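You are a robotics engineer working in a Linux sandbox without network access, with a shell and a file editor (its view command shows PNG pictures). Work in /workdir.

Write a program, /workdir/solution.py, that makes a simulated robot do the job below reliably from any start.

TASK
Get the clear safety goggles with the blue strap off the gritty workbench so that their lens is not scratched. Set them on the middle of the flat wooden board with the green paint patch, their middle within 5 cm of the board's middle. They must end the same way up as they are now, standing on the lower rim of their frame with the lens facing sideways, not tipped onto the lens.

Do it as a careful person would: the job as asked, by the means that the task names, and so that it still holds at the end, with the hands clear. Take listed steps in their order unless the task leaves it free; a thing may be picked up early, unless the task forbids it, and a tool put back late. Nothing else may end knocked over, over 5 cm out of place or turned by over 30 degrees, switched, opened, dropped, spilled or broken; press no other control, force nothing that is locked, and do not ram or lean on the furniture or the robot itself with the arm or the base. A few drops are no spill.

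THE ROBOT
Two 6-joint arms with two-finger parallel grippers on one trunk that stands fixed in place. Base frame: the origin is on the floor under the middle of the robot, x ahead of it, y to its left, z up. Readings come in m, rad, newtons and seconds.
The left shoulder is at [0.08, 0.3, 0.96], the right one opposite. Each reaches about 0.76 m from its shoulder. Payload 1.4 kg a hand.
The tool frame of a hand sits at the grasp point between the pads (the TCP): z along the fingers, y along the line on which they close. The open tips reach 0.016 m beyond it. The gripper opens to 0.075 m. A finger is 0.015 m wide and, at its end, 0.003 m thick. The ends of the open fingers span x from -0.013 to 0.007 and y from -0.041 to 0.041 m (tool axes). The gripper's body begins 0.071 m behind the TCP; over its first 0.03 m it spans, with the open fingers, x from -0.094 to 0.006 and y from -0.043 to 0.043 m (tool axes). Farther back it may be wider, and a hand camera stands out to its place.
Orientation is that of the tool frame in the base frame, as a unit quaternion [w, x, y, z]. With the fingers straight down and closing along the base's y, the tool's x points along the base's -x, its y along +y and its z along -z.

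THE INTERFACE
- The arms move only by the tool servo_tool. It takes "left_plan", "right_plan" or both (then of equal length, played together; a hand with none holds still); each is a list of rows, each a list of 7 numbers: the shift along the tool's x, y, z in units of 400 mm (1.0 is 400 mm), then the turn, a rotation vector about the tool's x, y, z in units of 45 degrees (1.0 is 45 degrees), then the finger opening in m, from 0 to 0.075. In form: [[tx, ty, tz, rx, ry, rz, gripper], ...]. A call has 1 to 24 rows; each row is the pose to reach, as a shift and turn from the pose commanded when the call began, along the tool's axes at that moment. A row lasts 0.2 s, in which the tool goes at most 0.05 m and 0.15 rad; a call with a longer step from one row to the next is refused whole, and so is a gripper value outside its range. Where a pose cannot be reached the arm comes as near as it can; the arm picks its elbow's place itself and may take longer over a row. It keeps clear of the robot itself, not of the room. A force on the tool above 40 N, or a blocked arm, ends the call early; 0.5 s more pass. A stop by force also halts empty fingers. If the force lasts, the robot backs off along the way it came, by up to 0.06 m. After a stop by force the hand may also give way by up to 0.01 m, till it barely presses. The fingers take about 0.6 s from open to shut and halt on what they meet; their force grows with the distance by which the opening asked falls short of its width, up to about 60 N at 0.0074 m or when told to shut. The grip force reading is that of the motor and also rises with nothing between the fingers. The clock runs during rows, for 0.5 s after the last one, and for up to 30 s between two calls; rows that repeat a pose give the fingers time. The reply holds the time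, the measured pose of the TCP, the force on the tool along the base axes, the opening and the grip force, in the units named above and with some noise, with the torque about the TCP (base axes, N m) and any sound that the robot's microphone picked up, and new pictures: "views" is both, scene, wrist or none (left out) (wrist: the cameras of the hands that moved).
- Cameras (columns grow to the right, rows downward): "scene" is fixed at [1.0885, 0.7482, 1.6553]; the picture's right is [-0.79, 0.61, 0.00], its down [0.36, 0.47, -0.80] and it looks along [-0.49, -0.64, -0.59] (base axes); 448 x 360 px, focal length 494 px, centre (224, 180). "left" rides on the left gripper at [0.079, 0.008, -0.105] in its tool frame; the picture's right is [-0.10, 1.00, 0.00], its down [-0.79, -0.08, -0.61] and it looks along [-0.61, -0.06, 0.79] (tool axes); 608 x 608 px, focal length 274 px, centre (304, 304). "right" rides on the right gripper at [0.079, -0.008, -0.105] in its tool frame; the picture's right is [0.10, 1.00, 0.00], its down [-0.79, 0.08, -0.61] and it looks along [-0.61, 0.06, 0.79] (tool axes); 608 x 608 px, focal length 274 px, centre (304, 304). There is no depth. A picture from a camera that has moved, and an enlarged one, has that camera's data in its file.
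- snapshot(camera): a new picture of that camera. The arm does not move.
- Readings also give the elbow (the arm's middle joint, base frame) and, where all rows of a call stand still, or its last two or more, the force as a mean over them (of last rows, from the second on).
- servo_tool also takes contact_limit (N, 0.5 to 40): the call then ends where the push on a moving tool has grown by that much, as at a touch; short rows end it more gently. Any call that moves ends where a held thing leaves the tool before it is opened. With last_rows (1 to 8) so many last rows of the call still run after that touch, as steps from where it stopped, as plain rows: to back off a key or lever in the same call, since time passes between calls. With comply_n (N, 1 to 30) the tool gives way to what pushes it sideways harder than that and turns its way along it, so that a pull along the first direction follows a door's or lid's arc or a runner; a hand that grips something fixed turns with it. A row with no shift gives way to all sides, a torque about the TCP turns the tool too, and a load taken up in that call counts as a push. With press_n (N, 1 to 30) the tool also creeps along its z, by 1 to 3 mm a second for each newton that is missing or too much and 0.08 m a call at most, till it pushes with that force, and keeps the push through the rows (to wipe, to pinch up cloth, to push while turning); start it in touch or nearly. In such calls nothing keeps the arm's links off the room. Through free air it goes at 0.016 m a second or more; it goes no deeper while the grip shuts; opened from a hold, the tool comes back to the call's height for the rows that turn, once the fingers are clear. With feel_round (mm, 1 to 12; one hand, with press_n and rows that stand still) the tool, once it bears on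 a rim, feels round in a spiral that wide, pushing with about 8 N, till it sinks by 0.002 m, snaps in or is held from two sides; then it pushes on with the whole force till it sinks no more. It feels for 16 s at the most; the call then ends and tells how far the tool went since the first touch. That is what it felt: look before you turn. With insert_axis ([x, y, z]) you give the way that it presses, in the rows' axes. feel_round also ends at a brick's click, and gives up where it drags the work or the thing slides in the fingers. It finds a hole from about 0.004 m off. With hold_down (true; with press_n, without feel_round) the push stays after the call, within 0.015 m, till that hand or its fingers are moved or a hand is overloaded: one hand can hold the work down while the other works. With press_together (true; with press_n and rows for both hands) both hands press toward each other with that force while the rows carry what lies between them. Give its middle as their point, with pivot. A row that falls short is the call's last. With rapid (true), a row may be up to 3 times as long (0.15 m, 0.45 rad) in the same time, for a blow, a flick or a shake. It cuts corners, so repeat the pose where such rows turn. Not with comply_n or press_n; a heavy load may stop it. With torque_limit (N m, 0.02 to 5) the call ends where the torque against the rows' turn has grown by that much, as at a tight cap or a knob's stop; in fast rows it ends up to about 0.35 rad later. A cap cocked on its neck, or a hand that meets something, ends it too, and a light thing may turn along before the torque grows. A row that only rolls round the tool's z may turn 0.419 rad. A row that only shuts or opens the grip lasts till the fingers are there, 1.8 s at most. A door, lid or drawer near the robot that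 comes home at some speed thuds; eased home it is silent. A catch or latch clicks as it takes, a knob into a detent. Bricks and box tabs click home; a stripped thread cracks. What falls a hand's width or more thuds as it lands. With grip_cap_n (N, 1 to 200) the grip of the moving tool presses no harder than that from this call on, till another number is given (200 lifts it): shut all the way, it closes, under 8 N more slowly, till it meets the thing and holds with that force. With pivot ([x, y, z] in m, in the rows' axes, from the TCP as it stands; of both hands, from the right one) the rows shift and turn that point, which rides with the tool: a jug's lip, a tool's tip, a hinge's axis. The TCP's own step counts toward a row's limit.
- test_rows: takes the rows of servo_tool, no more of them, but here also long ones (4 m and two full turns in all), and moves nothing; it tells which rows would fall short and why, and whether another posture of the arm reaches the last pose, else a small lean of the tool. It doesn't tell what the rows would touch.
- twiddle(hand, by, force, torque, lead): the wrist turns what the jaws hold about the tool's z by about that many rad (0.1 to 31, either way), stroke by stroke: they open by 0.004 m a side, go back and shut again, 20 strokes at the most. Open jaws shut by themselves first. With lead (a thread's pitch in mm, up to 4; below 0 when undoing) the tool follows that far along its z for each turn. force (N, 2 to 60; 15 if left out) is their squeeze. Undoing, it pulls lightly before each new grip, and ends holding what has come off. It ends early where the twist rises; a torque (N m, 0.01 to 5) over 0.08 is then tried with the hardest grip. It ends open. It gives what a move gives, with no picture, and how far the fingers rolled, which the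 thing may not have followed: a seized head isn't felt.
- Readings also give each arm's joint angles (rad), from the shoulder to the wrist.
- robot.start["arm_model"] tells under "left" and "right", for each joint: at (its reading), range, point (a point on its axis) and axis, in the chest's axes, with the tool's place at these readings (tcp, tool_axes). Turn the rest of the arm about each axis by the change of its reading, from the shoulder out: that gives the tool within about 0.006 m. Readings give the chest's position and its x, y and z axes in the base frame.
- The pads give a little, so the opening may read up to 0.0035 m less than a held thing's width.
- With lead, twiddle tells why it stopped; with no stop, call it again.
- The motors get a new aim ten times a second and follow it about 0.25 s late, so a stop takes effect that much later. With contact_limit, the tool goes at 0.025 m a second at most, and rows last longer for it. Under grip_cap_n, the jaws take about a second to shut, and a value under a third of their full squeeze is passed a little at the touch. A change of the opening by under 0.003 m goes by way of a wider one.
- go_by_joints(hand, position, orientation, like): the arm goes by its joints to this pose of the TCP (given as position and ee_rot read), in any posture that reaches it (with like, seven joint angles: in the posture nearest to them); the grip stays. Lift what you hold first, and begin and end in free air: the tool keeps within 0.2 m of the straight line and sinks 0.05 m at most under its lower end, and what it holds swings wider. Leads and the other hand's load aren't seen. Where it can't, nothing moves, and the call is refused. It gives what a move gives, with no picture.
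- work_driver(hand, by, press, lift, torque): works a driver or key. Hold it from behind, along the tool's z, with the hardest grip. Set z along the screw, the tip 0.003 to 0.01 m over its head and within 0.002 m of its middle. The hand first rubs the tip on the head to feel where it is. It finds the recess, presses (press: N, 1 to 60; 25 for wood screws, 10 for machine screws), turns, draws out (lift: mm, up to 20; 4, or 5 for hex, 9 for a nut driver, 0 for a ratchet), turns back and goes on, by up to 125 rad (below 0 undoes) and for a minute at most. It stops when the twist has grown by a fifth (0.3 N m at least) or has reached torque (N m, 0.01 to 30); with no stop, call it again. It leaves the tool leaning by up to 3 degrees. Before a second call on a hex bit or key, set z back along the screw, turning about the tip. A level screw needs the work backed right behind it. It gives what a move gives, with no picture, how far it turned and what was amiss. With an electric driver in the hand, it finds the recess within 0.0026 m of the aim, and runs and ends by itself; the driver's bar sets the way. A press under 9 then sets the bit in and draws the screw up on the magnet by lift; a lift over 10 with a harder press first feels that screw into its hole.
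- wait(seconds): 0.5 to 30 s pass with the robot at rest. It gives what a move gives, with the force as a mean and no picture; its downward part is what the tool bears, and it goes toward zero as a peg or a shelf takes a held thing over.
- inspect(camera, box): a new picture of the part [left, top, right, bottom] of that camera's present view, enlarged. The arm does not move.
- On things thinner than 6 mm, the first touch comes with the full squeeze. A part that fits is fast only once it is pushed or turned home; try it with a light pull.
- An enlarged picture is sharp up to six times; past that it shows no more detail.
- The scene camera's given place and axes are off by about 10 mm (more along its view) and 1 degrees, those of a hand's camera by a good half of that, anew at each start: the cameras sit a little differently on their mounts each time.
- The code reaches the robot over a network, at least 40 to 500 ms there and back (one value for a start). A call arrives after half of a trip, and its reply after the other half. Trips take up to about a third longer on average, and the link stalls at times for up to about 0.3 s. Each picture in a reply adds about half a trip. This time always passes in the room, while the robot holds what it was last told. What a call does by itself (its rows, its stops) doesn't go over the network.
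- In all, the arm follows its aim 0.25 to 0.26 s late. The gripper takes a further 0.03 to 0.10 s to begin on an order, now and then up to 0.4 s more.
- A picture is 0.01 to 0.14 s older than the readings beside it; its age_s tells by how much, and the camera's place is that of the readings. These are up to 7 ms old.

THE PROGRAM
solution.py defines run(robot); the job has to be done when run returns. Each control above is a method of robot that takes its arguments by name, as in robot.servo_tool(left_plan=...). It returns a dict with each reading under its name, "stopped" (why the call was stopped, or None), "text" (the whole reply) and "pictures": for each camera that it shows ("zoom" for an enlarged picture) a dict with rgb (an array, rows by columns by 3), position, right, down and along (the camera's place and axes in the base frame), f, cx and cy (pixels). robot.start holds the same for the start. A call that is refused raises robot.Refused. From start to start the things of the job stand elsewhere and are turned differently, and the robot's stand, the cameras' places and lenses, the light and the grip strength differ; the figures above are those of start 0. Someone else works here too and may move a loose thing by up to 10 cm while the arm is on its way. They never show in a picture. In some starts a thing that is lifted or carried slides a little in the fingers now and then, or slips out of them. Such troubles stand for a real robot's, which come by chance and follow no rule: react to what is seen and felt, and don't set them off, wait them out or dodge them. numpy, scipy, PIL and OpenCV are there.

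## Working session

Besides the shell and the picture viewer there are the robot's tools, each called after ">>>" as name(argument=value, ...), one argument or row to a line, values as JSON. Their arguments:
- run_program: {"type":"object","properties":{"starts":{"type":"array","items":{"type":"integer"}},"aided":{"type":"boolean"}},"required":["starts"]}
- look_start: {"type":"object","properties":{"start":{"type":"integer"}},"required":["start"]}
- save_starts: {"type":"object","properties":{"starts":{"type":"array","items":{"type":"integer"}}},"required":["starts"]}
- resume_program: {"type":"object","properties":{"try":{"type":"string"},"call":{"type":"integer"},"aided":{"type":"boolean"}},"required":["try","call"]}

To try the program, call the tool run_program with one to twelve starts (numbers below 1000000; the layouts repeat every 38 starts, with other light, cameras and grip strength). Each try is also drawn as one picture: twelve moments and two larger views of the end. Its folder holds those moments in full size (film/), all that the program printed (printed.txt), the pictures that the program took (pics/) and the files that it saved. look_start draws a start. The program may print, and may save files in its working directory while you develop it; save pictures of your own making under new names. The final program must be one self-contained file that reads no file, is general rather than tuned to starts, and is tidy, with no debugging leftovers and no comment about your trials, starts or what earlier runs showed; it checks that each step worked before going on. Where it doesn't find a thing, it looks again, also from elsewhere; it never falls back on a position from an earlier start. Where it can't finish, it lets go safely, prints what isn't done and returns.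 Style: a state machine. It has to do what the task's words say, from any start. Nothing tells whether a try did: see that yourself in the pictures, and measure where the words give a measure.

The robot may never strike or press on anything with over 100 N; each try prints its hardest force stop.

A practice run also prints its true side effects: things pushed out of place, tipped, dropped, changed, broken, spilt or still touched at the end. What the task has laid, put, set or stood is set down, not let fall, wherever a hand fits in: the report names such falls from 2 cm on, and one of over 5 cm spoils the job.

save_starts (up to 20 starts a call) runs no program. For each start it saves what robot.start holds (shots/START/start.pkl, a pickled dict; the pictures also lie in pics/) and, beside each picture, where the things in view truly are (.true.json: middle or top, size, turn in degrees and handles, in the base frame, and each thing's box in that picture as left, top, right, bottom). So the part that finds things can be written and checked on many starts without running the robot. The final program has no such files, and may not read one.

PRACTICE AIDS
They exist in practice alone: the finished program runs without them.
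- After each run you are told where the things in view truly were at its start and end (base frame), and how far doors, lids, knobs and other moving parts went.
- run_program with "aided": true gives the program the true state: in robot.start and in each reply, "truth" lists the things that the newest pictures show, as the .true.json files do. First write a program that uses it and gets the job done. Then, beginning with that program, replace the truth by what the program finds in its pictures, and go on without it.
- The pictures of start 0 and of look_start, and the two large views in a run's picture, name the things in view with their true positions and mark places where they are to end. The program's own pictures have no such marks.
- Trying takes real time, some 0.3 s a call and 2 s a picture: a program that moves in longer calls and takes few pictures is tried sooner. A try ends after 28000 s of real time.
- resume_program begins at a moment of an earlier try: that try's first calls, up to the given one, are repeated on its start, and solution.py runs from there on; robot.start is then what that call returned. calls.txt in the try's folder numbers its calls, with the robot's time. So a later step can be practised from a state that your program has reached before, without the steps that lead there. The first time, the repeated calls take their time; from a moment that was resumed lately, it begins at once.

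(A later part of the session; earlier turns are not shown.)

```bash
cd /workdir && cat src/50_job.py
```

```text
# ---------------------------------------------------------------------------
# The job
# ---------------------------------------------------------------------------

SIDES = {"right": -1, "left": 1}
PARKED = {hand: tool_pose((0.24, 0.43 * side, 1.04), -0.2 * side, 0.7) for hand, side in SIDES.items()}
# Places for a look with the left hand's camera; the right hand's are their mirror images.
LOOKOUTS = ((0.3, 0.2, 1.11), (0.32, 0.4, 1.08), (0.28, 0.05, 1.09))
SIDE_LOOKOUTS = ((0.35, 0.33, 1.16), (0.25, 0.4, 1.09))     # y counts from the goggles: clear of the hand on them
APPROACH_OPENING, RELEASE_OPENING = 0.042, 0.03
STRAP_WIDTHS = (0.0015, 0.012)      # openings that mean the strap is between the fingers
DEEPEST_SLIDE = 0.017               # of the band's middle from the grasp point
AIM_TOLERANCE, PLACE_TOLERANCE = (0.012, 0.015, 8 * DEG), (0.008, 0.01, 8 * DEG)
NEAR_MIDDLE, UPRIGHT = 0.04, 5 * DEG
MOST_ROUNDS = 8


class State(Enum):
    SURVEY = auto()
    PLAN = auto()
    APPROACH = auto()
    DESCEND = auto()
    GRIP = auto()
    LIFT = auto()
    CARRY = auto()
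    AIM = auto()
    LOWER = auto()
    RELEASE = auto()
    CHECK = auto()
    RECOVER = auto()
    ABANDON = auto()
    DONE = auto()
    FAILED = auto()


# How often a state may be entered in one round, from a survey to the next.
MOST_VISITS = {State.PLAN: 5, State.APPROACH: 8, State.DESCEND: 4, State.LIFT: 8, State.CARRY: 30,
               State.AIM: 10, State.RECOVER: 3}


class Job:
    """The state machine: each state is the method of its name and returns the next state."""

    def __init__(self, robot):
        self.robot = robot
        self.arms = {hand: Arm(robot, hand) for hand in SIDES}
        self.goggles = self.board = self.move = None
        self.stood = None                       # where the goggles were found on the bench
        self.picked = None                      # where they were last taken up
        self.held = self.gripped = None         # their pose in tool axes, now and when the fingers shut
        self.shunned = np.zeros(len(GRIPS))     # extra cost of grips that have failed
        self.rounds, self.visits = 0, Counter()
        self.trouble = "every try went wrong"

    @property
    def arm(self):
        return self.move.arm

    def run(self):
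        state = State.SURVEY
        while state not in (State.DONE, State.FAILED):
            self.visits[state] += 1
            if self.visits[State.ABANDON] > 2:
                state = self.fail("the arm could not be moved")
            elif self.visits[state] > MOST_VISITS.get(state, np.inf):
                state = State.ABANDON
            else:
                try:
                    state = getattr(self, state.name.lower())()
                except (Stopped, self.robot.Refused) as reason:
                    print(f"{state.name} was cut short: {reason}")
                    state = State.ABANDON if self.held is None else State.RECOVER
        self.finish(state is State.DONE)

    def fail(self, trouble):
        self.trouble = trouble
        return State.FAILED

    # Seeing

    def picture(self, camera, box=None):
        """A new picture of a camera, or an enlarged one of the part `box` of its view."""
        if box is None:
            shot = self.robot.snapshot(camera=camera)["pictures"][camera]
        else:
            shot = self.robot.inspect(camera=camera, box=box)["pictures"]["zoom"]
        if camera == "scene":
            return Picture(shot, pose(shot["position"]), [0.008] * 3 + [0.7 * DEG] * 3)
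        if box is None:
            self.arms[camera].place_camera(shot)
        return self.arms[camera].picture(shot)

    def close_up(self, camera, overview, *places):
        """An enlarged picture of the part of the camera's view around these places."""
        pixels, depths = overview.project(np.array(places)[:, :3, 3] + 0.02 * UP)
        half = 0.19 * overview.f / depths[:, None]
        box = np.r_[np.clip((pixels - half).min(0), 0, overview.size - 40),
                    np.clip((pixels + half).max(0), 40, overview.size)]
        return self.picture(camera, [int(edge) for edge in box])

    def viewpoints(self, lookouts, point=None):
        """Cameras with a picture each: the fixed one, then the idle hands', looking at `point` or ahead."""
        yield "scene", self.picture("scene")
        for x, y, z in lookouts:
            for hand in self.idle_hands():
                position = np.array([x, np.clip(y * SIDES[hand] + (0 if point is None else point[1]), -0.4, 0.4), z])
                ahead = (x + 0.25, 0.7 * position[1], BENCH_TOP)
                self.park_all(but=hand)
                self.arms[hand].go(facing(self.arms[hand], position, ahead if point is None else point))
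                yield hand, self.picture(hand)

    def locate(self, thing, behind=None):
        """The thing's place, from the first picture that leaves no doubt or else the best one.

        `behind` is where the goggles stand, if they may hide a part of it.
        """
        def uncovered(picture):
            return picture if behind is None else picture.without(behind)

        found = []
        for camera, overview in self.viewpoints(LOOKOUTS):
            for rough in search(thing, uncovered(overview))[:2]:
                picture = uncovered(self.close_up(camera, overview, rough.place))
                found += [rough, fit(thing, picture, rough.place, STANDING), *search(thing, picture)[:1]]
                if thing is GOGGLES and best_of(found).match < SURE:
                    found.append(find_tilted(picture, rough.place))
                if best_of(found).match > SURE:
                    return best_of(found).place
        return best_of(found).place if found and best_of(found).match > LIKELY else None

    def see_both(self, lookouts):
        """Measures goggles and board against each other from outside; tells if it worked."""
        best, score = None, LIKELY
        for camera, overview in self.viewpoints(lookouts, self.goggles[:3, 3]):
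            both = find_both(self.close_up(camera, overview, self.goggles, self.board),
                             self.goggles, HANGING, self.board)
            if both and min(both[0].match, both[1].agreement) > score:
                best, score = both, min(both[0].match, both[1].agreement)
            if best and (camera == "scene" or score > SURE):
                break
        if best:
            self.goggles = best[0].place
            self.note_board(best[1].place)
            if self.held is not None:
                self.arm.learn(self.goggles @ np.linalg.inv(self.held))
        return best is not None

    def note_board(self, seen):
        """Takes over the board's pose; a place that was chosen on it goes along."""
        turned = wrapped(2 * (yaw_of(seen) - yaw_of(self.board))) / 2
        board = level_pose(*seen[:2, 3], BENCH_TOP, yaw_of(self.board) + turned)
        if self.move and self.move.on_board:
            self.move.place = board @ np.linalg.inv(self.board) @ self.move.place
        self.board = board

    def see_standing(self):
        """Updates the goggles and the hand's true pose from the hand's camera; tells if it worked."""
        arm = self.arm
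        level = tilt_of(self.goggles) < UPRIGHT
        expected = self.resting(self.goggles) if level else self.goggles
        sighting = find_again(GOGGLES, self.picture(arm.hand), expected, STANDING if level else LOOSE)
        if sighting is None:
            return False
        arm.learn(sighting.mount)
        self.goggles = arm.tool @ sighting.relative
        return True

    def see_held(self):
        """Updates how the goggles sit in the fingers; tells if they are still there."""
        held = find_held(self.picture(self.arm.hand), self.held) if self.holding() else None
        if held is not None:
            self.held, self.goggles = held, self.arm.tool @ held
        return held is not None

    def see_board_below(self):
        """Updates the board from the camera of the hand that holds the goggles; tells if it worked."""
        sighting = find_again(BOARD, self.picture(self.arm.hand).without(self.goggles), self.board, STANDING)
        if sighting is None or sighting.agreement < 0.7:
            return False
        self.arm.learn(sighting.mount)
        self.note_board(self.arm.tool @ sighting.relative)
        self.goggles = self.arm.tool @ self.held
        return True

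    def see_hanging(self):
        """Measures the held goggles against the board, with the most exact camera that shows both."""
        return self.see_both(()) or self.move.on_board and (self.see_board_below() or self.see_both(SIDE_LOOKOUTS))

    def holding(self):
        return self.held is not None and STRAP_WIDTHS[0] < self.arm.opening < STRAP_WIDTHS[1]

    def barely_held(self):
        """Whether the strap has slid down to the fingertips."""
        now, at_first = (np.linalg.norm(transform(held, GOGGLES.line), axis=1).min()
                         for held in (self.held, self.gripped))
        return now > max(DEEPEST_SLIDE, at_first + 0.006)

    def resting(self, goggles):
        """These goggles standing level on what lies under them."""
        over_board = BOARD.distance(self.board, goggles[:3, 3]) < 0.03
        return levelled(goggles, BOARD_TOP if over_board else BENCH_TOP)

    def over_place(self, tolerance):
        """Whether the goggles are at their place, across and along the board and in their turn.

        `tolerance` holds for a first try; it grows to double with further ones.
        """
        across, along, _ = abs((self.goggles - self.move.place)[:3, 3] @ self.board[:3, :3])
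        miss = np.array([across, along, gap(self.goggles, self.move.place)[1]])
        return (miss < np.multiply(tolerance, 1 + ramp(self.visits[State.AIM], 2, 6))).all()

    # Moving

    def rise(self, arm):
        """Takes the hand up out of the way of everything on the bench."""
        if arm.tool[2, 3] < BOARD_TOP + HOVER_HEIGHT - 0.01:
            arm.go(hovering(arm.hand, arm.tool, BOARD_TOP), speed=0.014, keep_lag=True)

    def idle_hands(self):
        return [hand for hand in SIDES if self.held is None or hand != self.arm.hand]

    def park_all(self, but=None):
        for hand in self.idle_hands():
            arm = self.arms[hand]
            if hand != but and gap(arm.tool, PARKED[hand])[0] > 0.04:
                self.rise(arm)
                arm.go(PARKED[hand])

    def bring(self, place, speed, exactly=False):
        """Moves the held goggles to this pose, turning them about their middle."""
        target = place @ np.linalg.inv(self.held)
        self.arm.go(target, speed, about=self.held[:3, 3], keep_lag=True)
        if exactly:
            self.arm.settle(target)
        self.goggles = self.arm.tool @ self.held

    def touch_down(self):
        """Takes the held goggles straight down till they stand."""
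        goggles = self.arm.tool @ self.held
        self.arm.sink(max((goggles - self.resting(goggles))[2, 3] + 0.004, 0))
        self.goggles = self.arm.tool @ self.held

    def stand_down(self):
        if self.holding():
            self.touch_down()
        self.let_go()

    def let_go(self):
        self.held = None
        self.arm.set_grip(RELEASE_OPENING)
        self.rise(self.arm)

    def planner(self):
        return Planner(list(self.arms.values()), self.goggles, self.board, self.stood)

    def adapt_move(self):
        """Chooses another place where a slip or a moved board has made this one hard; tells if there is one."""
        planner = self.planner()
        move = replace(self.move, grip=np.linalg.inv(self.held))
        if not planner.still_good(move, holding=True):
            move = planner.best_move([(move.arm, move.grip[None], np.zeros(1))], holding=True)
        self.move = move or self.move
        return move is not None

    # States

    def survey(self):
        """Finds goggles and board anywhere on the bench."""
        self.rounds += 1
        if self.rounds > MOST_ROUNDS:
            return State.FAILED
        self.park_all()
        self.move = None
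        self.visits.clear()
        self.goggles = self.locate(GOGGLES)
        if self.goggles is None:
            return self.fail("they are nowhere to be seen standing upright")
        self.board = self.locate(BOARD, behind=self.goggles)
        if self.board is None:
            return self.fail("the painted board is nowhere to be seen")
        if self.stood is None:
            self.stood = self.goggles
        return State.CHECK if BOARD.distance(self.board, self.goggles[:3, 3]) < 0.06 else State.PLAN

    def plan(self):
        options = [(arm, GRIPS, GRIP_COSTS + self.shunned) for arm in self.arms.values()]
        self.move = self.planner().best_move(options)
        return State.APPROACH if self.move else self.fail("no arm can bring them there")

    def approach(self):
        """Hovers over the strap and looks where the goggles are now."""
        arm, grip = self.arm, self.move.grip
        self.park_all(but=arm.hand)
        arm.grip = APPROACH_OPENING
        arm.go(hovering(arm.hand, self.goggles @ grip, self.goggles[2, 3]))
        if not self.see_standing():
            return State.ABANDON
        if not self.planner().still_good(self.move):
            return State.PLAN
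        return State.APPROACH if np.linalg.norm((self.goggles @ grip - arm.tool)[:2, 3]) > 0.025 else State.DESCEND

    def descend(self):
        """Takes the open fingers down on either side of the strap."""
        arm, grip = self.arm, self.move.grip
        for step in range(4):
            target = self.goggles @ grip
            if step == 0:
                arm.go(path(arm.hand, target, hovering(arm.hand, target, self.goggles[2, 3]), 5)[1], 0.015, keep_lag=True)
            else:
                arm.go(target, 0.008, keep_lag=True)
                arm.settle(target)
            expected = self.goggles
            if not self.see_standing() or gap(self.goggles, expected)[0] > 0.02:
                self.rise(arm)
                return State.APPROACH
            distance, angle = gap(arm.tool, self.goggles @ grip)
            if distance < 0.004 and angle < 4 * DEG:
                return State.GRIP
        return State.GRIP if distance < 0.007 and angle < 8 * DEG else State.ABANDON

    def grip(self):
        self.picked = self.goggles
        self.held = self.gripped = np.linalg.inv(self.arm.tool) @ self.goggles
        self.arm.set_grip(0.0)
        return State.LIFT if self.see_held() else State.ABANDON

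    def lift(self):
        """Raises the goggles clear of bench and board and sets them level."""
        self.bring(carried(self.goggles), speed=0.01, exactly=True)
        return State.CARRY if self.see_held() else State.RECOVER

    def carry(self):
        """Takes the goggles one short leg toward their place, watching them for slips."""
        if self.barely_held() and BOARD.distance(self.board, self.goggles[:3, 3]) > GOGGLES.REACH + 0.01:
            self.move.place = self.resting(self.goggles)
            return State.LOWER
        if self.goggles[2, 3] < BENCH_TOP + CARRY_HEIGHT - 0.008 or tilt_of(self.goggles) > 6 * DEG:
            return State.LIFT
        if not self.adapt_move():
            return State.ABANDON
        arm, goal = self.arm, carried(self.move.place)
        start, end = carried(self.goggles) @ self.move.grip, goal @ self.move.grip
        legs = int(max(gap(self.goggles, goal)[0] / 0.09, abs(spin_between(arm.hand, start, end)) / (45 * DEG))) + 1
        self.bring(path(arm.hand, start, end, legs, self.held[:3, 3])[0] @ self.held, speed=0.015, exactly=legs == 1)
        if not self.see_held():
            return State.RECOVER
        return State.AIM if legs == 1 else State.CARRY

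    def aim(self):
        """Makes sure that the goggles hang over their place.

        Where no camera shows that, other grips are tried first; in the end the readings must do.
        """
        if not self.see_hanging() and self.move.on_board and self.rounds < MOST_ROUNDS / 2:
            return State.ABANDON
        near = self.over_place(AIM_TOLERANCE)
        move = replace(self.move, grip=np.linalg.inv(self.held))
        return State.LOWER if near and self.planner().still_good(move, holding=True) else State.CARRY

    def lower(self):
        """Stands the goggles down and, before letting go, makes sure that they are in their place."""
        self.bring(shifted(self.move.place, 0.009 * UP), speed=0.006, exactly=True)
        self.touch_down()
        if not self.see_held():
            return State.RECOVER
        if self.move.on_board and self.see_hanging() and not self.over_place(PLACE_TOLERANCE):
            return State.LIFT
        return State.RELEASE

    def release(self):
        self.goggles = self.resting(self.goggles)
        self.let_go()
        return State.CHECK if self.move.on_board else State.SURVEY

    def check(self):
        """With the hands clear, sees whether the goggles stand upright on the board's middle."""
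        self.park_all()
        if tilt_of(self.goggles) < UPRIGHT:
            self.goggles = self.resting(self.goggles)
        if not self.see_both(SIDE_LOOKOUTS):
            return State.SURVEY
        offset = (self.goggles - self.board)[:2, 3]
        return State.DONE if np.linalg.norm(offset) < NEAR_MIDDLE and tilt_of(self.goggles) < UPRIGHT else State.PLAN

    def recover(self):
        """After a slip or a stop: goes on if the strap is still seen in the fingers, else starts afresh."""
        if self.see_held():
            return State.LIFT
        self.stand_down()
        return State.SURVEY

    def abandon(self):
        """Gives up a move that does not work: puts back what is held, and shuns that grip from now on."""
        if self.move is None:
            return State.SURVEY
        self.shunned += [0.08 * (np.array(gap(grip, self.move.grip)) < (0.02, 30 * DEG)).all() for grip in GRIPS]
        if self.holding() and gap(carried(self.arm.tool @ self.held), carried(self.picked))[0] > 0.02:
            try:
                self.bring(carried(self.picked), speed=0.015)
            except Stopped as reason:
                print(f"The way back was cut short: {reason}")
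        self.stand_down()
        return State.SURVEY

    def finish(self, done):
        try:
            if self.held is not None:
                self.stand_down()
            self.park_all()
        except (Stopped, self.robot.Refused) as reason:
            print(f"The hands could not be taken clear: {reason}")
        print("Done: the goggles stand on the middle of the board." if done else
              f"Not done: the goggles are not known to stand on the middle of the board, as {self.trouble}.")


def run(robot):
    Job(robot).run()
```

```bash
cd /workdir && cat src/20_vision.py
```

```text
# ---------------------------------------------------------------------------
# Pictures
# ---------------------------------------------------------------------------

BENCH_TOP = 0.86
SEARCH_X, SEARCH_Y, CELL = (0.12, 0.92), (-0.64, 0.64), 0.004


def ramp(values, low, high):
    return np.clip((values - low) / (high - low), 0, 1)


def white_balanced(rgb):
    """The picture with its near-grey pixels made grey on average."""
    image = rgb.astype(np.float32)
    pixels = image[::3, ::3].reshape(-1, 3)
    pixels = pixels[(pixels.min(1) > 60) & (pixels.max(1) < 245)]
    cast = np.ones(3, np.float32)
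    for tolerance in (0.3, 0.15, 0.1):
        plain = pixels / cast
        grey = pixels[np.ptp(plain, axis=1) < tolerance * plain.max(1)]
        if len(grey) > 100:
            cast = np.median(grey / grey.mean(1, keepdims=True), axis=0)
    return np.minimum(image / cast, 255 / cast.max())


def sample(image, pixels):
    """Interpolated values at a (rows, columns, 2) array of pixels; 0 outside."""
    at = np.clip(pixels - 0.5, -10, 2000).astype(np.float32)
    return cv2.remap(image, at[..., 0], at[..., 1], cv2.INTER_LINEAR)


class Picture:
    """A picture sorted into colours, with its camera.

    `mount` is the pose of what carries the camera (the tool, or the camera
    itself) and `slack` how far off that pose may be: three shifts, three turns.
    """

    def __init__(self, shot, mount, slack, offset=np.zeros(3)):
        axes = Rotation.from_matrix(np.c_[shot["right"], shot["down"], shot["along"]])
        camera = pose(shot["position"] + mount[:3, :3] @ offset, axes.as_matrix())
        self.mount, self.slack = mount, np.asarray(slack)
        self.on_mount = np.linalg.inv(mount) @ camera
        self.f, self.centre = shot["f"], np.array([shot["cx"], shot["cy"]])
        self.size = np.array(shot["rgb"].shape[1::-1])
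        self.image = cv2.GaussianBlur(white_balanced(shot["rgb"]), (0, 0), 0.7)
        red, green, blue = cv2.split(self.image)
        total = red + green + blue + 15
        self.blue = ramp((blue - np.maximum(red, green)) / (blue + red + 12), 0.12, 0.26)
        self.paint = ramp((green - red) / total, -0.005, 0.02) * ramp((green - blue) / total, -0.01, 0.005)
        self.wood = (ramp((red - blue) / total, 0.03, 0.07)
                     * ramp((2.5 * (green - blue) - (red - green)) / total, -0.03, 0.01))
        self.dark = ramp(-total, -220, -160) * (1 - self.blue) * (1 - self.wood)

    def camera(self, mount=None):
        return (self.mount if mount is None else mount) @ self.on_mount

    def project(self, points, mount=None):
        """Pixels and depths of points; those behind the camera land far outside."""
        seen = transform(np.linalg.inv(self.camera(mount)), points)
        depth = np.maximum(seen[..., 2], 1e-3)
        pixels = self.centre + self.f * seen[..., :2] / depth[..., None]
        return np.where(depth[..., None] > 0.01, np.clip(pixels, -5000, 5000), -5000), depth

    def shows(self, pixels, border=0):
        return ((pixels > border) & (pixels < self.size - border)).all(-1)

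    def from_above(self, image, height):
        """`image` mapped on to the search grid at that height."""
        x, y = np.meshgrid(np.arange(*SEARCH_X, CELL), np.arange(*SEARCH_Y, CELL), indexing="ij")
        return sample(image, self.project(np.dstack([x, y, np.full_like(x, height)]))[0])

    def without(self, goggles, mount=None):
        """This picture with what lies behind the goggles at that place marked as hidden."""
        frame = self.painted([self.project(transform(goggles, GOGGLES.frame), mount)[0]])
        result = copy(self)
        result.dark = np.maximum(np.maximum(self.dark, frame), cv2.dilate(self.blue, np.ones((5, 5), np.uint8)))
        return result

    def fixed_at(self, mount):
        """This picture with its camera's mount known to be at that pose."""
        result = copy(self)
        result.mount, result.slack = mount, np.zeros(6)
        return result

    def painted(self, outlines):
        """Mask of convex outlines given in pixels."""
        mask = np.zeros(self.size[::-1], np.uint8)
        for outline in outlines:
            if outline.min() > -5000:
                corners = cv2.convexHull(np.round((outline - 0.5) * 16).astype(np.int32))
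                cv2.fillConvexPoly(mask, corners, 1, shift=4)
        return mask > 0


# ---------------------------------------------------------------------------
# The two things
# ---------------------------------------------------------------------------

class Goggles:
    """The goggles, recognised by their stiff blue strap.

    The origin lies under their middle on what they stand on; the lens faces -y.
    Places on the strap go by their angle from its back, about that origin.
    """

    name = "goggles"
    END = 1.66
    RADII = [0.0748, 0.0765, 0.0803, 0.0833, 0.0847, 0.0817, 0.0766]
    BAND = 0.0205
    REACH = 0.089
    RING_MIDDLE, RING_AXIS = np.array([0.0, 0.003, 0.038]), np.array([0.0, 0.32, 0.95])
    feet = np.array([(-0.043, -0.04, 0), (0.043, -0.04, 0), (0, 0.079, 0)])
    yaws = np.arange(0, 360, 6) * DEG

    def __init__(self):
        knots = np.linspace(-self.END, self.END, 2 * len(self.RADII) - 1)
        self.radius = CubicSpline(knots, self.RADII[:0:-1] + self.RADII)
        self.line = self.strap(np.linspace(-self.END, self.END, 61))
        half = [(0, -0.042, 0.074), (0, -0.079, 0.076), (0.04, -0.073, 0.074), (0.066, -0.056, 0.068),
                (0.082, -0.04, 0.04), (0.056, -0.022, 0.069), (0.077, -0.006, 0.05), (0.075, -0.008, 0.018),
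                (0.052, -0.025, 0.0), (0.045, -0.067, 0.0), (0.073, -0.048, 0.012), (0, -0.079, 0.02)]
        self.frame = np.r_[half, np.multiply(half, (-1, 1, 1))]
        self.walls = ConvexHull(self.frame).equations

    def strap(self, angle):
        """The middle of the band at these angles."""
        x, y = self.radius(angle) * np.sin(angle), self.radius(angle) * np.cos(angle)
        back = y / 0.08
        return np.stack([x, y + 0.003, 0.0363 - 0.0286 * back + 0.0125 * back * (1 - back)], -1)

    def in_sight(self, eye, points):
        """Which of these points the frame does not hide from `eye`."""
        normals, offsets = self.walls[:, :3], self.walls[:, 3]
        closing = (points - eye) @ normals.T + 1e-12
        crossing = -(normals @ eye + offsets) / closing
        enters = np.where(closing < 0, crossing, -np.inf).max(1)
        leaves = np.where(closing > 0, crossing, np.inf).min(1)
        return (enters >= np.minimum(leaves, 0.98)) | (leaves < 0)

    def colour(self, picture):
        return picture.blue

    def probes(self, picture):
        """Pairs of a picture and weighted points that tell a match in the search."""
        band = self.line[::2]
        clear = np.r_[band[::3] * [0.6, 0.6, 1], band[::3] * [1.35, 1.35, 1]]
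        thick = cv2.dilate(picture.blue, np.ones((3, 3), np.uint8))
        return [(thick, band, 1 / len(band)), (picture.blue, clear, -0.8 / len(clear))]

    def edges(self, eye):
        """Points on the outline, the outline's direction there, and points inside."""
        along = unit(np.gradient(self.line, axis=0))
        half = UP * self.BAND / 2
        tips = [(self.line[i] + s * half, UP, self.line[j] + s * half)
                for i, j in ((0, 2), (-1, -3)) for s in np.linspace(-0.7, 0.7, 6)]
        tip, tip_along, tip_inside = map(np.array, zip(*tips))
        return (np.r_[self.line + half, self.line - half, tip], np.r_[along, along, tip_along],
                np.r_[self.line, self.line, tip_inside])

    def match(self, picture, place, mount, outline):
        """How well the blue in the picture agrees with the strap at this place, and if enough of it shows."""
        half = UP * self.BAND / 2
        (top, depth), (foot, _) = (picture.project(transform(place, self.line + h), mount) for h in (half, -half))
        band = picture.painted(np.stack([top[:-1], top[1:], foot[1:], foot[:-1]], 1))
        behind_frame = picture.painted([picture.project(transform(place, self.frame), mount)[0]])
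        blue = picture.blue > 0.5
        margin = int(min(0.002 * picture.f / np.median(depth) + 1.3, 8))
        kernel = np.ones((2 * margin + 1,) * 2, np.uint8)
        near_band, near_blue = (cv2.dilate(m.astype(np.uint8), kernel) > 0 for m in (band, blue))
        labels = cv2.connectedComponents(near_blue.astype(np.uint8))[1]
        touched = blue & np.isin(labels, labels[band & blue])
        agreed = (touched & near_band).sum()
        surplus = (touched & ~near_band).sum()
        lacking = (band & ~near_blue & ~behind_frame & (picture.dark < 0.5)).sum()
        share_seen = (band & blue).sum() / (band.sum() + 1)
        return agreed / (agreed + surplus + lacking + 20), min(1, share_seen / 0.3)


class Board:
    """The painted board; the origin lies under its middle, its length along y."""

    name = "board"
    HALF = np.array([0.055, 0.12, 0.0])
    THICK = 0.02
    yaws = np.arange(0, 180, 5) * DEG

    def __init__(self):
        def grid(xs, ys):
            return np.array([(x, y, self.THICK) for x in xs for y in ys])

        self.face = grid(np.linspace(-0.048, 0.048, 4), np.linspace(-0.112, 0.112, 9))
        self.patch = grid(np.linspace(-0.02, 0.02, 5), np.linspace(-0.03, 0.03, 7))
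        self.around = np.r_[grid((-0.075, 0.075), np.linspace(-0.11, 0.11, 8)),
                            grid(np.linspace(-0.045, 0.045, 5), (-0.14, 0.14))]

    def distance(self, place, points):
        """How far outside the board's outline these points lie, seen from above."""
        local = transform(np.linalg.inv(place), points)[..., :2]
        return np.linalg.norm(np.maximum(abs(local) - self.HALF[:2], 0), axis=-1)

    def in_sight(self, eye, points):
        return np.ones(len(points), bool)

    def colour(self, picture):
        return np.maximum(picture.wood, picture.paint)

    def probes(self, picture):
        return [(self.colour(picture), self.face, 1 / len(self.face)),
                (picture.wood, self.around, -0.7 / len(self.around)),
                (picture.paint, self.patch, 0.5 / len(self.patch))]

    def edges(self, eye):
        """The outline seen from `eye`: the foot of the near sides, the top of the far ones."""
        points, along, inside = [], [], []
        for out in np.array([(1, 0, 0), (-1, 0, 0), (0, 1, 0), (0, -1, 0)], float):
            way = np.cross(UP, out)
            half = abs(way) @ self.HALF - 0.007
            near = (eye - out * self.HALF) @ out > 0
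            for step in np.linspace(-half, half, 24):
                top = out * self.HALF + way * step + UP * self.THICK
                points.append(top - UP * (self.THICK - 0.001 if near else 0.001))
                along.append(way)
                inside.append(top - out * 0.02)
        return np.array(points), np.array(along), np.array(inside)

    def match(self, picture, place, mount, outline):
        """How well the picture agrees with wood at this place, and whether the paint patch shows.

        `outline` is the share of the outline in view that lies on an edge in the picture.
        """
        def seen(image, points):
            """The share of the points in view that have this colour, and the share in view."""
            pixels = picture.project(transform(place, points), mount)[0]
            open_view = picture.shows(pixels) * (1 - sample(picture.dark, pixels[None])[0])
            return (sample(image, pixels[None])[0] * open_view).sum() / (open_view.sum() + 0.01), open_view.mean()

        wood, face_in_view = seen(self.colour(picture), self.face)
        paint, patch_in_view = seen(picture.paint, self.patch)
        painted = max(ramp(paint * max(patch_in_view, 0.5), 0, 0.12), 0.8 * ramp(-patch_in_view, -0.7, -0.4))
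        return wood * ramp(face_in_view, 0, 0.25) * ramp(outline, 0.3, 0.9), 0.4 + 0.6 * painted


GOGGLES, BOARD = Goggles(), Board()


# ---------------------------------------------------------------------------
# Finding things in pictures
# ---------------------------------------------------------------------------

SURE, LIKELY = 0.8, 0.55

# A spread tells how far a thing may be from a guess: each column is one way in
# which it may be off, as a shift and a turn.
STANDING = np.diag([0.02, 0.02, 0.001, 0.5 * DEG, 0.5 * DEG, 8 * DEG])
HANGING = np.diag([0.02, 0.02, 0.002, 2 * DEG, 2 * DEG, 8 * DEG])
LOOSE = np.diag([0.015, 0.015, 0.008, 6 * DEG, 6 * DEG, 8 * DEG])


def between_fingers(tool, place):
    """The spread of goggles that may slide in the grip and swing about the line on which it closes."""
    shifts = tool[:3, :3] * [0.006, 0.002, 0.006]
    turns = tool[:3, :3] * [3 * DEG, 8 * DEG, 3 * DEG]
    return np.block([[shifts, np.cross(turns.T, (place - tool)[:3, 3]).T], [np.zeros((3, 3)), turns]])


@dataclass
class Sighting:
    place: np.ndarray       # the thing's pose
    mount: np.ndarray       # the pose of the camera's mount that goes with it
    agreement: float        # of the picture with what should show there, up to 1
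    evidence: float         # whether enough shows to know the thing by, up to 1

    @property
    def match(self):
        return self.agreement * self.evidence

    @property
    def relative(self):
        return np.linalg.inv(self.mount) @ self.place


def best_of(sightings):
    return max(sightings, key=lambda sighting: sighting.match, default=None)


def guesses(thing, picture, height, count):
    """The level poses at this height that suit the picture best, on a coarse grid."""
    pad = 40
    layers = []
    for image, points, weight in thing.probes(picture):
        levels = np.round(points[:, 2] / 0.005) * 0.005
        for level in np.unique(levels):
            layer = np.pad(picture.from_above(image, height + level) * weight, pad)
            layers.append((layer.astype(np.float32), points[levels == level]))
    rows, columns = np.array(layers[0][0].shape) - 2 * pad
    score = np.zeros((len(thing.yaws), rows, columns), np.float32)
    for plane, yaw in zip(score, thing.yaws):
        for layer, points in layers:
            for i, j in np.round((points @ turn(UP * yaw).T)[:, :2] / CELL).astype(int) + pad:
                plane += layer[i:i + rows, j:j + columns]
    peaks = np.argwhere((score >= maximum_filter(score, (5, 7, 7), mode="wrap")) & (score > 0.2))
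    found = []
    for k, i, j in peaks[np.argsort(-score[tuple(peaks.T)])][:20 * count]:
        place = level_pose(SEARCH_X[0] + i * CELL, SEARCH_Y[0] + j * CELL, height, thing.yaws[k])
        if all(np.any(np.array(gap(place, other)) > (0.02, 10 * DEG)) for other in found):
            found.append(place)
    return found[:count]


def seek_edges(picture, colour, pixels, normals, reach, width):
    """How far along each normal the colour ends, whether it clearly does, and whether that is in view."""
    steps = np.arange(-reach - 5, reach + 5.1, 0.5)
    line = pixels[:, None] + normals[:, None] * steps[None, :, None]
    inside = uniform_filter1d(sample(colour, line), 5, axis=1)
    drop = np.roll(inside, 4, axis=1) - np.roll(inside, -4, axis=1)
    rough = np.argmax(np.where(abs(steps) <= reach, drop * (1 - 0.4 * abs(steps) / reach), -1), axis=1)
    rows = np.arange(len(pixels))
    change = np.linalg.norm(np.gradient(sample(picture.image, line), axis=1), axis=2)
    weight = change ** 4 * (abs(steps[None] - steps[rough, None]) <= 2) + 1e-9 * (steps == steps[rough, None])
    found = (weight * steps).sum(1) / weight.sum(1)
    within, beyond = (line[rows, np.clip(rough + side, 0, len(steps) - 1)] for side in (-8, 8))
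    clear = drop[rows, rough] > 0.45
    covered_within, covered_beyond = sample(picture.dark, np.array([within, beyond])) > 0.5
    return found, clear, picture.shows(beyond, 3) & (width > 1) & ~covered_beyond & (clear | ~covered_within)


def fit(thing, picture, guess, spread, reach=0.016):
    """Fits the thing's outline, moving it within its spread and the camera within its slack."""
    colour = thing.colour(picture)
    freedom = np.block([[spread, np.zeros((6, 6))], [np.zeros((6, 6)), np.diag(picture.slack)]])
    used = np.zeros(12)
    place, carrier = guess, picture.mount
    for stage in range(12):
        camera = picture.camera(carrier)
        eye = transform(np.linalg.inv(place), camera[:3, 3])
        local, along, inner = thing.edges(eye)
        points = transform(place, local)
        pixels, depth = picture.project(points, carrier)
        way = unit(picture.project(transform(place, local + 0.001 * along), carrier)[0] - pixels)
        normals = np.c_[-way[:, 1], way[:, 0]]
        width = ((pixels - picture.project(transform(place, inner), carrier)[0]) * normals).sum(1)
        normals *= np.sign(width)[:, None]
        scale = picture.f / np.maximum(depth, 0.08)
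        span = max(0.003, reach * 0.75 ** stage)
        error, clear, in_view = seek_edges(picture, colour, pixels, normals,
                                           np.clip(round(span * np.median(scale)), 3, 60), abs(width))
        in_view &= thing.in_sight(eye, local)
        clear &= in_view
        rays = (pixels - picture.centre) / picture.f
        slope = np.c_[normals, -(normals * rays).sum(1)] @ camera[:3, :3].T * (picture.f / depth)[:, None]
        jacobian = np.c_[slope, np.cross(points - place[:3, 3], slope),
                         -slope, -np.cross(points - carrier[:3, 3], slope)] @ freedom
        step = np.zeros(12)
        for _ in range(3):
            misfit = (error - jacobian @ step) / (0.3 * span * scale + 0.3)
            weight = clear / (1 + misfit ** 2) ** 2 / (0.5 * span * scale + 0.5) ** 2
            step = np.linalg.solve(jacobian.T @ (jacobian * weight[:, None]) + np.eye(12),
                                   jacobian.T @ (weight * error) - used)
        used += step
        change = freedom @ used
        place, carrier = nudged(guess, change[:6]), nudged(picture.mount, change[6:])
    return Sighting(place, carrier, *thing.match(picture, place, carrier, clear.sum() / max(in_view.sum(), 20)))


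def search(thing, picture, spread=STANDING, height=BENCH_TOP):
    """Sightings of the thing anywhere on the bench, the best first."""
    found = [fit(thing, picture, guess, spread) for guess in guesses(thing, picture, height, 4)]
    return sorted(found, key=lambda sighting: -sighting.match)


def find_again(thing, picture, expected, spread):
    """The thing where it is expected or, if it has been moved, not far from there; else None."""
    there = fit(thing, picture, expected, spread, reach=0.025)
    if there.match > SURE:
        return there
    best = best_of([there] + [sighting for sighting in search(thing, picture, spread, expected[2, 3])
                              if gap(sighting.place, expected)[0] < 0.15])
    if best.match > max(LIKELY, there.match + 0.05):
        return best
    return there if there.match > LIKELY or (there.agreement > SURE and there.evidence > 0.4) else None


def find_tilted(picture, rough):
    """The goggles near a rough pose, which may be off by a turn of the nearly round strap in itself.

    With so much freedom a wrong pose matches more easily, so the sighting counts for less.
    """
    place = fit(GOGGLES, picture, rough, LOOSE, reach=0.025).place
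    middle, axis = transform(place, GOGGLES.RING_MIDDLE), place[:3, :3] @ GOGGLES.RING_AXIS
    best = best_of([fit(GOGGLES, picture, swung(place, middle, axis * angle * DEG), LOOSE)
                    for angle in (0, -12, 12, -24, 24, -36, 36, -48, 48)])
    return replace(best, evidence=0.88 * best.evidence)


def find_held(picture, held):
    """The goggles' pose in tool axes from the picture of the hand that holds them, or None."""
    tool = picture.mount

    def fit_near(guess):
        return fit(GOGGLES, picture.fixed_at(tool), guess, between_fingers(tool, guess))

    found = []
    for angle, slide in product((0, -12, 12, -24, 24), (0, 0.01, 0.02)):
        found.append(fit_near(swung(shifted(tool @ held, -slide * UP), tool[:3, 3], tool[:3, 1] * angle * DEG)))
        if found[-1].agreement > 0.9 and found[-1].evidence > 0.4:
            break
    best, before = best_of(found), tool @ held
    for _ in range(5):      # one fit follows a slide only part of the way
        if gap(best.place, before)[0] > 0.001:
            best, before = fit_near(best.place), best.place
    return best.relative if best.agreement > 0.7 else None


def find_both(picture, goggles, spread, board):
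    """Sightings of goggles and board near these poses, true to each other as they share a camera, or None."""
    first = find_again(GOGGLES, picture, goggles, spread)
    under = first and find_again(BOARD, picture.without(first.place, first.mount), board, STANDING)
    if under is None:
        return None
    eye, seen = picture.camera(under.mount)[:3, 3], under.mount @ first.relative
    ray = seen[:3, 3] - eye
    guess = pose(eye + ray * (goggles[2, 3] - eye[2]) / ray[2],
                 turn(UP * (yaw_of(seen) - yaw_of(goggles))) @ goggles[:3, :3])
    return fit(GOGGLES, picture.fixed_at(under.mount), guess, spread), under
```

```bash
cd /workdir && cat src/25_mount.py src/30_arm.py src/40_plan.py
```

```text
FINGER_OUTLINE = np.array([(-0.032, 0, -0.0237), (-0.0093, 0, 0.0089), (-0.0012, 0, 0.0153), (0.0066, 0, 0.0148),
                           (0.006, 0.0028, 0.0166), (0.004, 0.0064, -0.0061), (0.002, 0.0178, -0.0311)])


def camera_offset(picture, opening):
    """Where a hand camera truly sits, from the outline of its dark fingers.

    Returns the shift from its given place in tool axes and the outline's contrast.
    """
    sides = np.diff(FINGER_OUTLINE, axis=0)
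    steps = (np.arange(8)[:, None, None] + 0.5) / 8
    points = (FINGER_OUTLINE[:-1] + steps * sides).reshape(-1, 3) + [0, opening / 2, 0]
    along = np.tile(sides, (8, 1))
    points, along = np.r_[points, points * [1, -1, 1]], np.r_[along, along * [-1, 1, -1]]
    way = unit(picture.project(points + 0.01 * along, pose())[0] - picture.project(points, pose())[0])
    normals = np.c_[way[:, 1], -way[:, 0]]
    brightness = np.log(picture.image.max(2) + 10)
    best = np.zeros(3)
    for step, count, width in ((0.0015, 12, 3.0), (0.0004, 6, 1.2)):
        grid = np.arange(-count, count + 1) * step
        offsets = best + np.stack(np.meshgrid(grid, grid, grid), -1).reshape(-1, 3)
        pixels = picture.project(points - offsets[:, None], pose())[0]
        contrast = np.clip(sample(brightness, pixels + width * normals)
                           - sample(brightness, pixels - width * normals), -0.3, 0.6).mean(1)
        best = offsets[np.argmax(contrast)]
    return best, contrast.max()


# ---------------------------------------------------------------------------
# The arms
# ---------------------------------------------------------------------------

BASES = {"left": np.array([0.06, 0.3, 0.96]), "right": np.array([0.06, -0.3, 0.96])}
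UPPER_ARM, FOREARM, WRIST_LINK, FULL_STRETCH = 0.264, 0.2522, 0.074, 0.511
WRIST = np.array([-0.044, 0.0, -0.1665])
WIDE_OPEN = 0.075
ERROR_LIMITS = np.array([0.05, 0.05, 0.012] + [8 * DEG] * 3)    # how far a picture may put the tool from its reading


def wrapped(angle):
    return (angle + np.pi) % (2 * np.pi) - np.pi


def posture(hand, tools):
    """The six joint angles for tool poses, and how far the arm stretches for them."""
    x, y, z = (tools[..., :3, k] for k in range(3))
    wrist = tools[..., :3, 3] + tools[..., :3, :3] @ WRIST - BASES[hand]
    outward = unit(wrist * [1, 1, 0])
    pitch = np.pi - np.arctan2((z * outward).sum(-1), -z[..., 2])
    swing = np.arcsin(np.clip((z * np.cross(UP, outward)).sum(-1), -1, 1))
    normal = np.sin(pitch)[..., None] * UP - np.cos(pitch)[..., None] * outward
    roll = np.arctan2((normal * y).sum(-1), -(normal * x).sum(-1))
    out = (wrist * outward).sum(-1) - 0.02 - WRIST_LINK * np.sin(pitch)
    high = wrist[..., 2] - WRIST_LINK * np.cos(pitch)
    bend = np.arccos(np.clip((out ** 2 + high ** 2 - UPPER_ARM ** 2 - FOREARM ** 2) / (2 * UPPER_ARM * FOREARM), -1, 1))
    shoulder = np.arctan2(out, high) - np.arctan2(FOREARM * np.sin(bend), UPPER_ARM + FOREARM * np.cos(bend))
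    return (np.arctan2(outward[..., 1], outward[..., 0]), shoulder, bend,
            pitch - shoulder - bend - 0.24, swing, roll, np.hypot(out, high))


def leeway(hand, tools):
    """About how far (rad) the tool could turn from these poses before a joint is at its end."""
    base, shoulder, bend, pitch, swing, roll, stretch = posture(hand, tools)
    return np.min([1.7 - abs(base), shoulder + 0.9, (FULL_STRETCH - stretch) / 0.17, 2.6 - bend,
                   (1.536 - abs(pitch)) / 2, 1.2 - abs(swing), 2.06 - abs(roll)], axis=0)


def spin_between(hand, start, end):
    """The turn about the vertical from one tool pose to another that the wrist can make."""
    def unwound(tool):
        base = posture(hand, tool)[0]
        return base + wrapped(np.arctan2(-tool[0, 1], tool[1, 1]) - base)

    return unwound(end) - unwound(start)


def path(hand, start, end, count, about=np.zeros(3)):
    """Tool poses from `start` to `end`; the point `about` (tool axes) goes straight."""
    spin = spin_between(hand, start, end)
    rest = Rotation.from_matrix((turn(UP * spin) @ start[:3, :3]).T @ end[:3, :3]).as_rotvec()
    share = np.arange(1, count + 1)[:, None] / count
    poses = np.tile(np.eye(4), (count, 1, 1))
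    poses[:, :3, :3] = turn(share * UP * spin) @ start[:3, :3] @ turn(share * rest)
    poses[:, :3, 3] = ((1 - share) * transform(start, about) + share * transform(end, about)
                       - poses[:, :3, :3] @ about)
    return poses


class Stopped(Exception):
    """A move ended early."""


class Arm:
    """One arm: its readings, what it was told, and how far its true pose is off."""

    def __init__(self, robot, hand):
        self.robot, self.hand = robot, hand
        self.note(robot.start)
        self.aim = self.read
        self.grip = WIDE_OPEN
        self.error = np.zeros(6)
        self.error_known = False
        self.camera_offset, self.finger_contrast = np.zeros(3), 0.0

    def note(self, reply):
        w, x, y, z = reply[self.hand + "_ee_rot"]
        self.read = pose(reply[self.hand + "_position"], Rotation.from_quat([x, y, z, w]).as_matrix())
        self.opening = reply[self.hand + "_opening"]

    @property
    def tool(self):
        """The best guess at the tool's true pose."""
        return nudged(self.read, self.error)

    def leeway(self, tools):
        """The joints' leeway where the tool truly is at these poses."""
        told = tools.copy()
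        told[..., :3, :3] = turn(-self.error[3:]) @ tools[..., :3, :3]
        told[..., :3, 3] -= self.error[:3]
        return leeway(self.hand, told)

    def play(self, aims, **options):
        """Goes through these commanded poses and raises Stopped where a call ends early."""
        for first in range(0, len(aims), 24):
            part = aims[first:first + 24]
            steps = np.linalg.inv(self.aim) @ part
            rows = np.c_[steps[:, :3, 3] / 0.4, Rotation.from_matrix(steps[:, :3, :3]).as_rotvec() / (45 * DEG),
                         np.full(len(part), self.grip)]
            reply = self.robot.servo_tool(**{self.hand + "_plan": rows.tolist()}, **options)
            self.note(reply)
            fell_short = "out of reach" in reply["text"]
            self.aim = self.read if reply["stopped"] or fell_short else part[-1]
            if reply["stopped"]:
                raise Stopped(reply["stopped"])
            if fell_short:
                distance, angle = gap(aims[-1], self.read)
                if distance > 0.02 or angle > 8 * DEG:
                    raise Stopped(f"the {self.hand} arm is at the end of its reach")
                return

    def go(self, target, speed=0.035, about=np.zeros(3), keep_lag=False):
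        """Moves the tool to `target`; with keep_lag the soft joints' present lag is allowed for."""
        end = nudged(target, -self.error)
        if keep_lag:
            end = nudged(end, np.r_[self.aim[:3, 3] - self.read[:3, 3], turn_between(self.read, self.aim)])
        probe = [self.aim, *path(self.hand, self.aim, end, 8, about)]
        distance, angle = 8 * np.max([gap(a, b) for a, b in zip(probe, probe[1:])], axis=0)
        count = int(max(distance / speed, angle / (3.5 * speed))) + 1
        self.play(np.r_[path(self.hand, self.aim, end, count, about), [end]])

    def settle(self, target, tolerance=0.002, tries=2):
        """Works off what the soft joints left of the way to `target`."""
        for _ in range(tries):
            distance, angle = gap(self.tool, target)
            if distance > tolerance or angle > 1.5 * DEG:
                self.go(target, speed=0.01, keep_lag=True)

    def sink(self, depth):
        """Goes slowly straight down, with no regard to where the tool has got to."""
        end = shifted(self.aim, -depth * UP)
        self.play(np.r_[path(self.hand, self.aim, end, int(depth / 0.003) + 1), [end]])

    def set_grip(self, opening):
        self.grip = opening
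        self.play(np.array([self.aim] * 3))

    def place_camera(self, shot):
        """Places the hand's camera by the open fingers in its picture, till they have shown clearly."""
        if self.finger_contrast < 0.45 and self.opening > 0.03:
            offset, contrast = camera_offset(Picture(shot, self.read, np.ones(6)), self.opening)
            if contrast > max(self.finger_contrast, 0.25):
                self.camera_offset, self.finger_contrast = offset, contrast

    def picture(self, shot):
        picture = Picture(shot, self.read, [0.004] * 3 + [(1.5 if self.error_known else 4) * DEG] * 3,
                          self.camera_offset)
        picture.mount = self.tool
        return picture

    def learn(self, tool):
        """Takes over the tool's true pose as it was seen."""
        error = np.r_[tool[:3, 3] - self.read[:3, 3], turn_between(self.read, tool)]
        self.error, self.error_known = np.clip(error, -ERROR_LIMITS, ERROR_LIMITS), True


# ---------------------------------------------------------------------------
# Choosing a hand, a grip on the strap and a place to set the goggles down
# ---------------------------------------------------------------------------

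BOARD_TOP = BENCH_TOP + BOARD.THICK
CARRY_HEIGHT = 0.038        # of the goggles' foot over the bench
HOVER_HEIGHT = 0.12         # of the tool over what the goggles stand on
TIP_CLEARANCE = 0.006       # of the fingertips over it, as they grip
LEAST_LEEWAY, AMPLE_LEEWAY = 0.03, 0.2
RELAY_COST = 0.08
HAND_CAMERA, CAMERA_AXIS = np.array([0.079, 0.0, -0.105]), np.array([-0.61, 0.0, 0.79])
HAND_CORNERS = np.array([(x, side * y, z) for side in (-1, 1) for x, y, z in (
    (0.0, 0.025, 0.016), (0.0, 0.04, -0.03), (-0.094, 0.043, -0.071), (0.1, 0.025, -0.105))])

# The board is little wider than the frame's lower rim. Turned by some 30 degrees
# to it, the goggles have the most room on either side.
SKEW_COSTS = {0: 0.045, 10: 0.04, 20: 0.012, 30: 0.0, 40: 0.004, 50: 0.03}


def poor_view(grip):
    """A cost for grips from which the hand's camera sees little of the strap, or sees it edge on."""
    eye = transform(grip, HAND_CAMERA)
    hidden = 1 - GOGGLES.in_sight(eye, GOGGLES.line + 0.005 * UP).mean()
    over_strap = (eye - GOGGLES.RING_MIDDLE) @ GOGGLES.RING_AXIS
    return 0.12 * ramp(hidden, 0.4, 0.8) + 0.05 * ramp(-over_strap, -0.03, -0.005)


def strap_grips():
    """Tool poses in the goggles' axes that pinch the strap and keep off the frame, with their costs."""
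    grips, costs = [], []
    for angle in np.array([-74, -66, -57, -48, -38, -26, -13, 0, 13, 26, 38, 48, 57, 66, 74]) * DEG:
        for way in (-1, 1):
            point = GOGGLES.strap(angle)
            along = (GOGGLES.strap(angle + 0.01) - point) * way
            for lean in np.array([0, 9, 18, 26, 33, 40, 46]) * DEG:
                fingers_touch = way * angle > 50 * DEG + lean / 5
                body_touches = lean > 35 * DEG and -way * angle > 240 * DEG - 4.9 * lean
                if not (fingers_touch or body_touches):
                    height = max(point[2], 0.016 * np.cos(lean) + 0.007 * np.sin(lean) + TIP_CLEARANCE)
                    grips.append(tool_pose((*point[:2], height), np.arctan2(along[1], along[0]), lean))
                    costs.append(0.04 * abs(abs(angle) - 42 * DEG) + 0.2 * lean ** 4 + poor_view(grips[-1]))
    return np.array(grips), np.array(costs)


GRIPS, GRIP_COSTS = strap_grips()


def carried(place):
    return levelled(place, BENCH_TOP + CARRY_HEIGHT)


def hovering(hand, tools, ground):
    """Tool poses over these at hover height, leant a little farther outward to spare reach."""
    outward = unit((tools[..., :3, 3] - BASES[hand]) * [1, 1, 0])
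    extra = np.clip(42 * DEG - np.arcsin((tools[..., :3, 2] * outward).sum(-1, keepdims=True)), 0, 15 * DEG)
    vectors = extra * np.cross(outward, UP)
    result = tools.copy()
    result[..., :3, :3] = turn(vectors.reshape(-1, 3)).reshape(*vectors.shape, 3) @ tools[..., :3, :3]
    result[..., 2, 3] = ground + HOVER_HEIGHT
    return result


def facing(arm, position, point):
    """The tool pose at this position, well within reach, whose camera looks most straight at the point."""
    tools = np.array([tool_pose(position, heading, lean)
                      for heading in np.arange(-1.4, 1.5, 0.2) for lean in np.arange(0.3, 0.95, 0.1)])
    toward = unit(point - (tools[:, :3, :3] @ HAND_CAMERA + position))
    straight = (tools[:, :3, :3] @ CAMERA_AXIS * toward).sum(1)
    return tools[np.argmax(straight + 10 * np.minimum(arm.leeway(tools), 0.12))]


@dataclass
class Move:
    """One pick and set-down, on the board's middle or at a stopover."""
    arm: Arm
    grip: np.ndarray
    place: np.ndarray
    ease: float = -np.inf   # at the hardest point of the way, when the move was chosen
    worth: float = 0.0

    @property
    def on_board(self):
        return self.place[2, 3] > BENCH_TOP + BOARD.THICK / 2


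class Planner:
    """Weighs moves for the goggles and the board where they now lie.

    The bench is taken to be safe and free only from `front` to `back`, the strip
    in which the board lies and the goggles `stood`: before it is the edge,
    behind it the tools.
    """

    def __init__(self, arms, goggles, board, stood):
        self.arms, self.goggles, self.board = arms, goggles, board
        self.front = min(transform(stood, GOGGLES.feet)[:, 0].min(), board[0, 3] - 0.03)
        self.back = max(stood[0, 3] + GOGGLES.REACH, board[0, 3] + abs(board[0, :3]) @ BOARD.HALF)

    def places_on_board(self, offsets, offset_cost):
        """Places along the board with the frame's lower rim well on it, and their costs."""
        places, costs = [], []
        for skew in range(-50, 51, 10):
            for along in offsets:
                for half_turn in (0, np.pi):
                    local = level_pose(0, along, BOARD.THICK, skew * DEG + half_turn)
                    local[0, 3] = -np.clip(transform(local, GOGGLES.feet[:2])[:, 0].mean(), -0.022, 0.022)
                    places.append(self.board @ local)
                    costs.append(SKEW_COSTS[abs(skew)] + offset_cost * abs(along))
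        return np.array(places), np.array(costs)

    def stopovers(self):
        """Places where the goggles can stand for a new grip, with their costs."""
        places, costs = map(list, self.places_on_board((-0.055, -0.035, 0.035, 0.055), 0.5))
        for y in np.linspace(self.goggles[1, 3], self.board[1, 3], 13):
            for yaw in np.arange(0, 360, 20) * DEG:
                for margin, cost in ((0.015, 0.04), (0.04, 0.0)):
                    x = self.front + margin - (GOGGLES.feet @ turn(UP * yaw).T)[:, 0].min()
                    if BOARD.distance(self.board, np.array([x, y, 0])) > GOGGLES.REACH + 0.02:
                        places.append(level_pose(x, y, BENCH_TOP, yaw))
                        costs.append(cost + 2 * max(x + GOGGLES.REACH - self.back, 0))
        return np.array(places), np.array(costs)

    def ease(self, arm, places, grips):
        """How well the arm makes each grip at each place: with leeway, and clear of other things."""
        tools = places[:, None] @ grips[None]
        ground = places[:, None, 2, 3]
        raised = tools.copy()
        raised[..., 2, 3] += BENCH_TOP + CARRY_HEIGHT - ground
        room = np.minimum(arm.leeway(raised), arm.leeway(hovering(arm.hand, tools, ground)))
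        corners = HAND_CORNERS @ tools[..., :3, :3].swapaxes(-1, -2) + tools[..., None, :3, 3]
        height = corners[..., 2] - BENCH_TOP
        among_tools = (corners[..., 0] - self.back) * (height < 0.085)
        at_board = (0.02 - BOARD.distance(self.board, corners)) * (height < BOARD.THICK)
        crowding = np.maximum(np.maximum(among_tools, 3 * at_board).max(-1), 0)
        return np.where(room > LEAST_LEEWAY, np.minimum(room, AMPLE_LEEWAY) - 4 * crowding, -np.inf)

    def ease_between(self, arm, grip, place):
        """The arm's least leeway while it carries the goggles to this place."""
        way = path(arm.hand, carried(self.goggles) @ grip, carried(place) @ grip, 12, np.linalg.inv(grip)[:3, 3])
        room = arm.leeway(way).min()
        return room if room > LEAST_LEEWAY else -np.inf

    def best_move(self, options, holding=False):
        """The best Move among `options`, triples of an arm, its grips and their costs, or None."""
        targets, target_costs = self.places_on_board((-0.016, 0.0, 0.016), 1.5)
        stops, stop_costs = self.stopovers()
        from_stops = [np.minimum(self.ease(arm, stops, GRIPS),
                                 (self.ease(arm, targets, GRIPS) - target_costs[:, None]).max(0)) - GRIP_COSTS
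                      for arm in self.arms]
        choices = [(targets, target_costs, np.full(len(targets), np.inf)),
                   (stops, stop_costs + RELAY_COST, np.max(from_stops, axis=(0, 2)))]
        moves = []
        for arm, grips, grip_costs in options:
            at_pick = AMPLE_LEEWAY if holding else self.ease(arm, self.goggles[None], grips)
            for places, costs, onward in choices:
                at_place = self.ease(arm, places, grips)
                at_ends = np.minimum(at_pick, at_place)
                weakest = np.minimum(at_ends - grip_costs, onward[:, None])
                worth = 0.8 * weakest + 0.1 * (at_pick + at_place) - 0.2 * grip_costs - costs[:, None]
                for i, k in zip(*np.unravel_index(np.argsort(-worth, axis=None)[:60], worth.shape)):
                    if np.isfinite(worth[i, k]):
                        ease = min(at_ends[i, k], self.ease_between(arm, grips[k], places[i]))
                        moves.append(Move(arm, grips[k], places[i], ease, worth[i, k] + ease - at_ends[i, k]))
        return max((move for move in moves if np.isfinite(move.ease)), key=lambda move: move.worth, default=None)

    def still_good(self, move, holding=False):
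        """Whether the move is about as easy, as things now lie, as when it was chosen."""
        if not move.on_board and BOARD.distance(self.board, move.place[:3, 3]) < GOGGLES.REACH + 0.005:
            return False
        ends = np.array([move.place] if holding else [self.goggles, move.place])
        ease = min(self.ease(move.arm, ends, move.grip[None]).min(), self.ease_between(move.arm, move.grip, move.place))
        return ease > min(move.ease, 0.12) - 0.04
```

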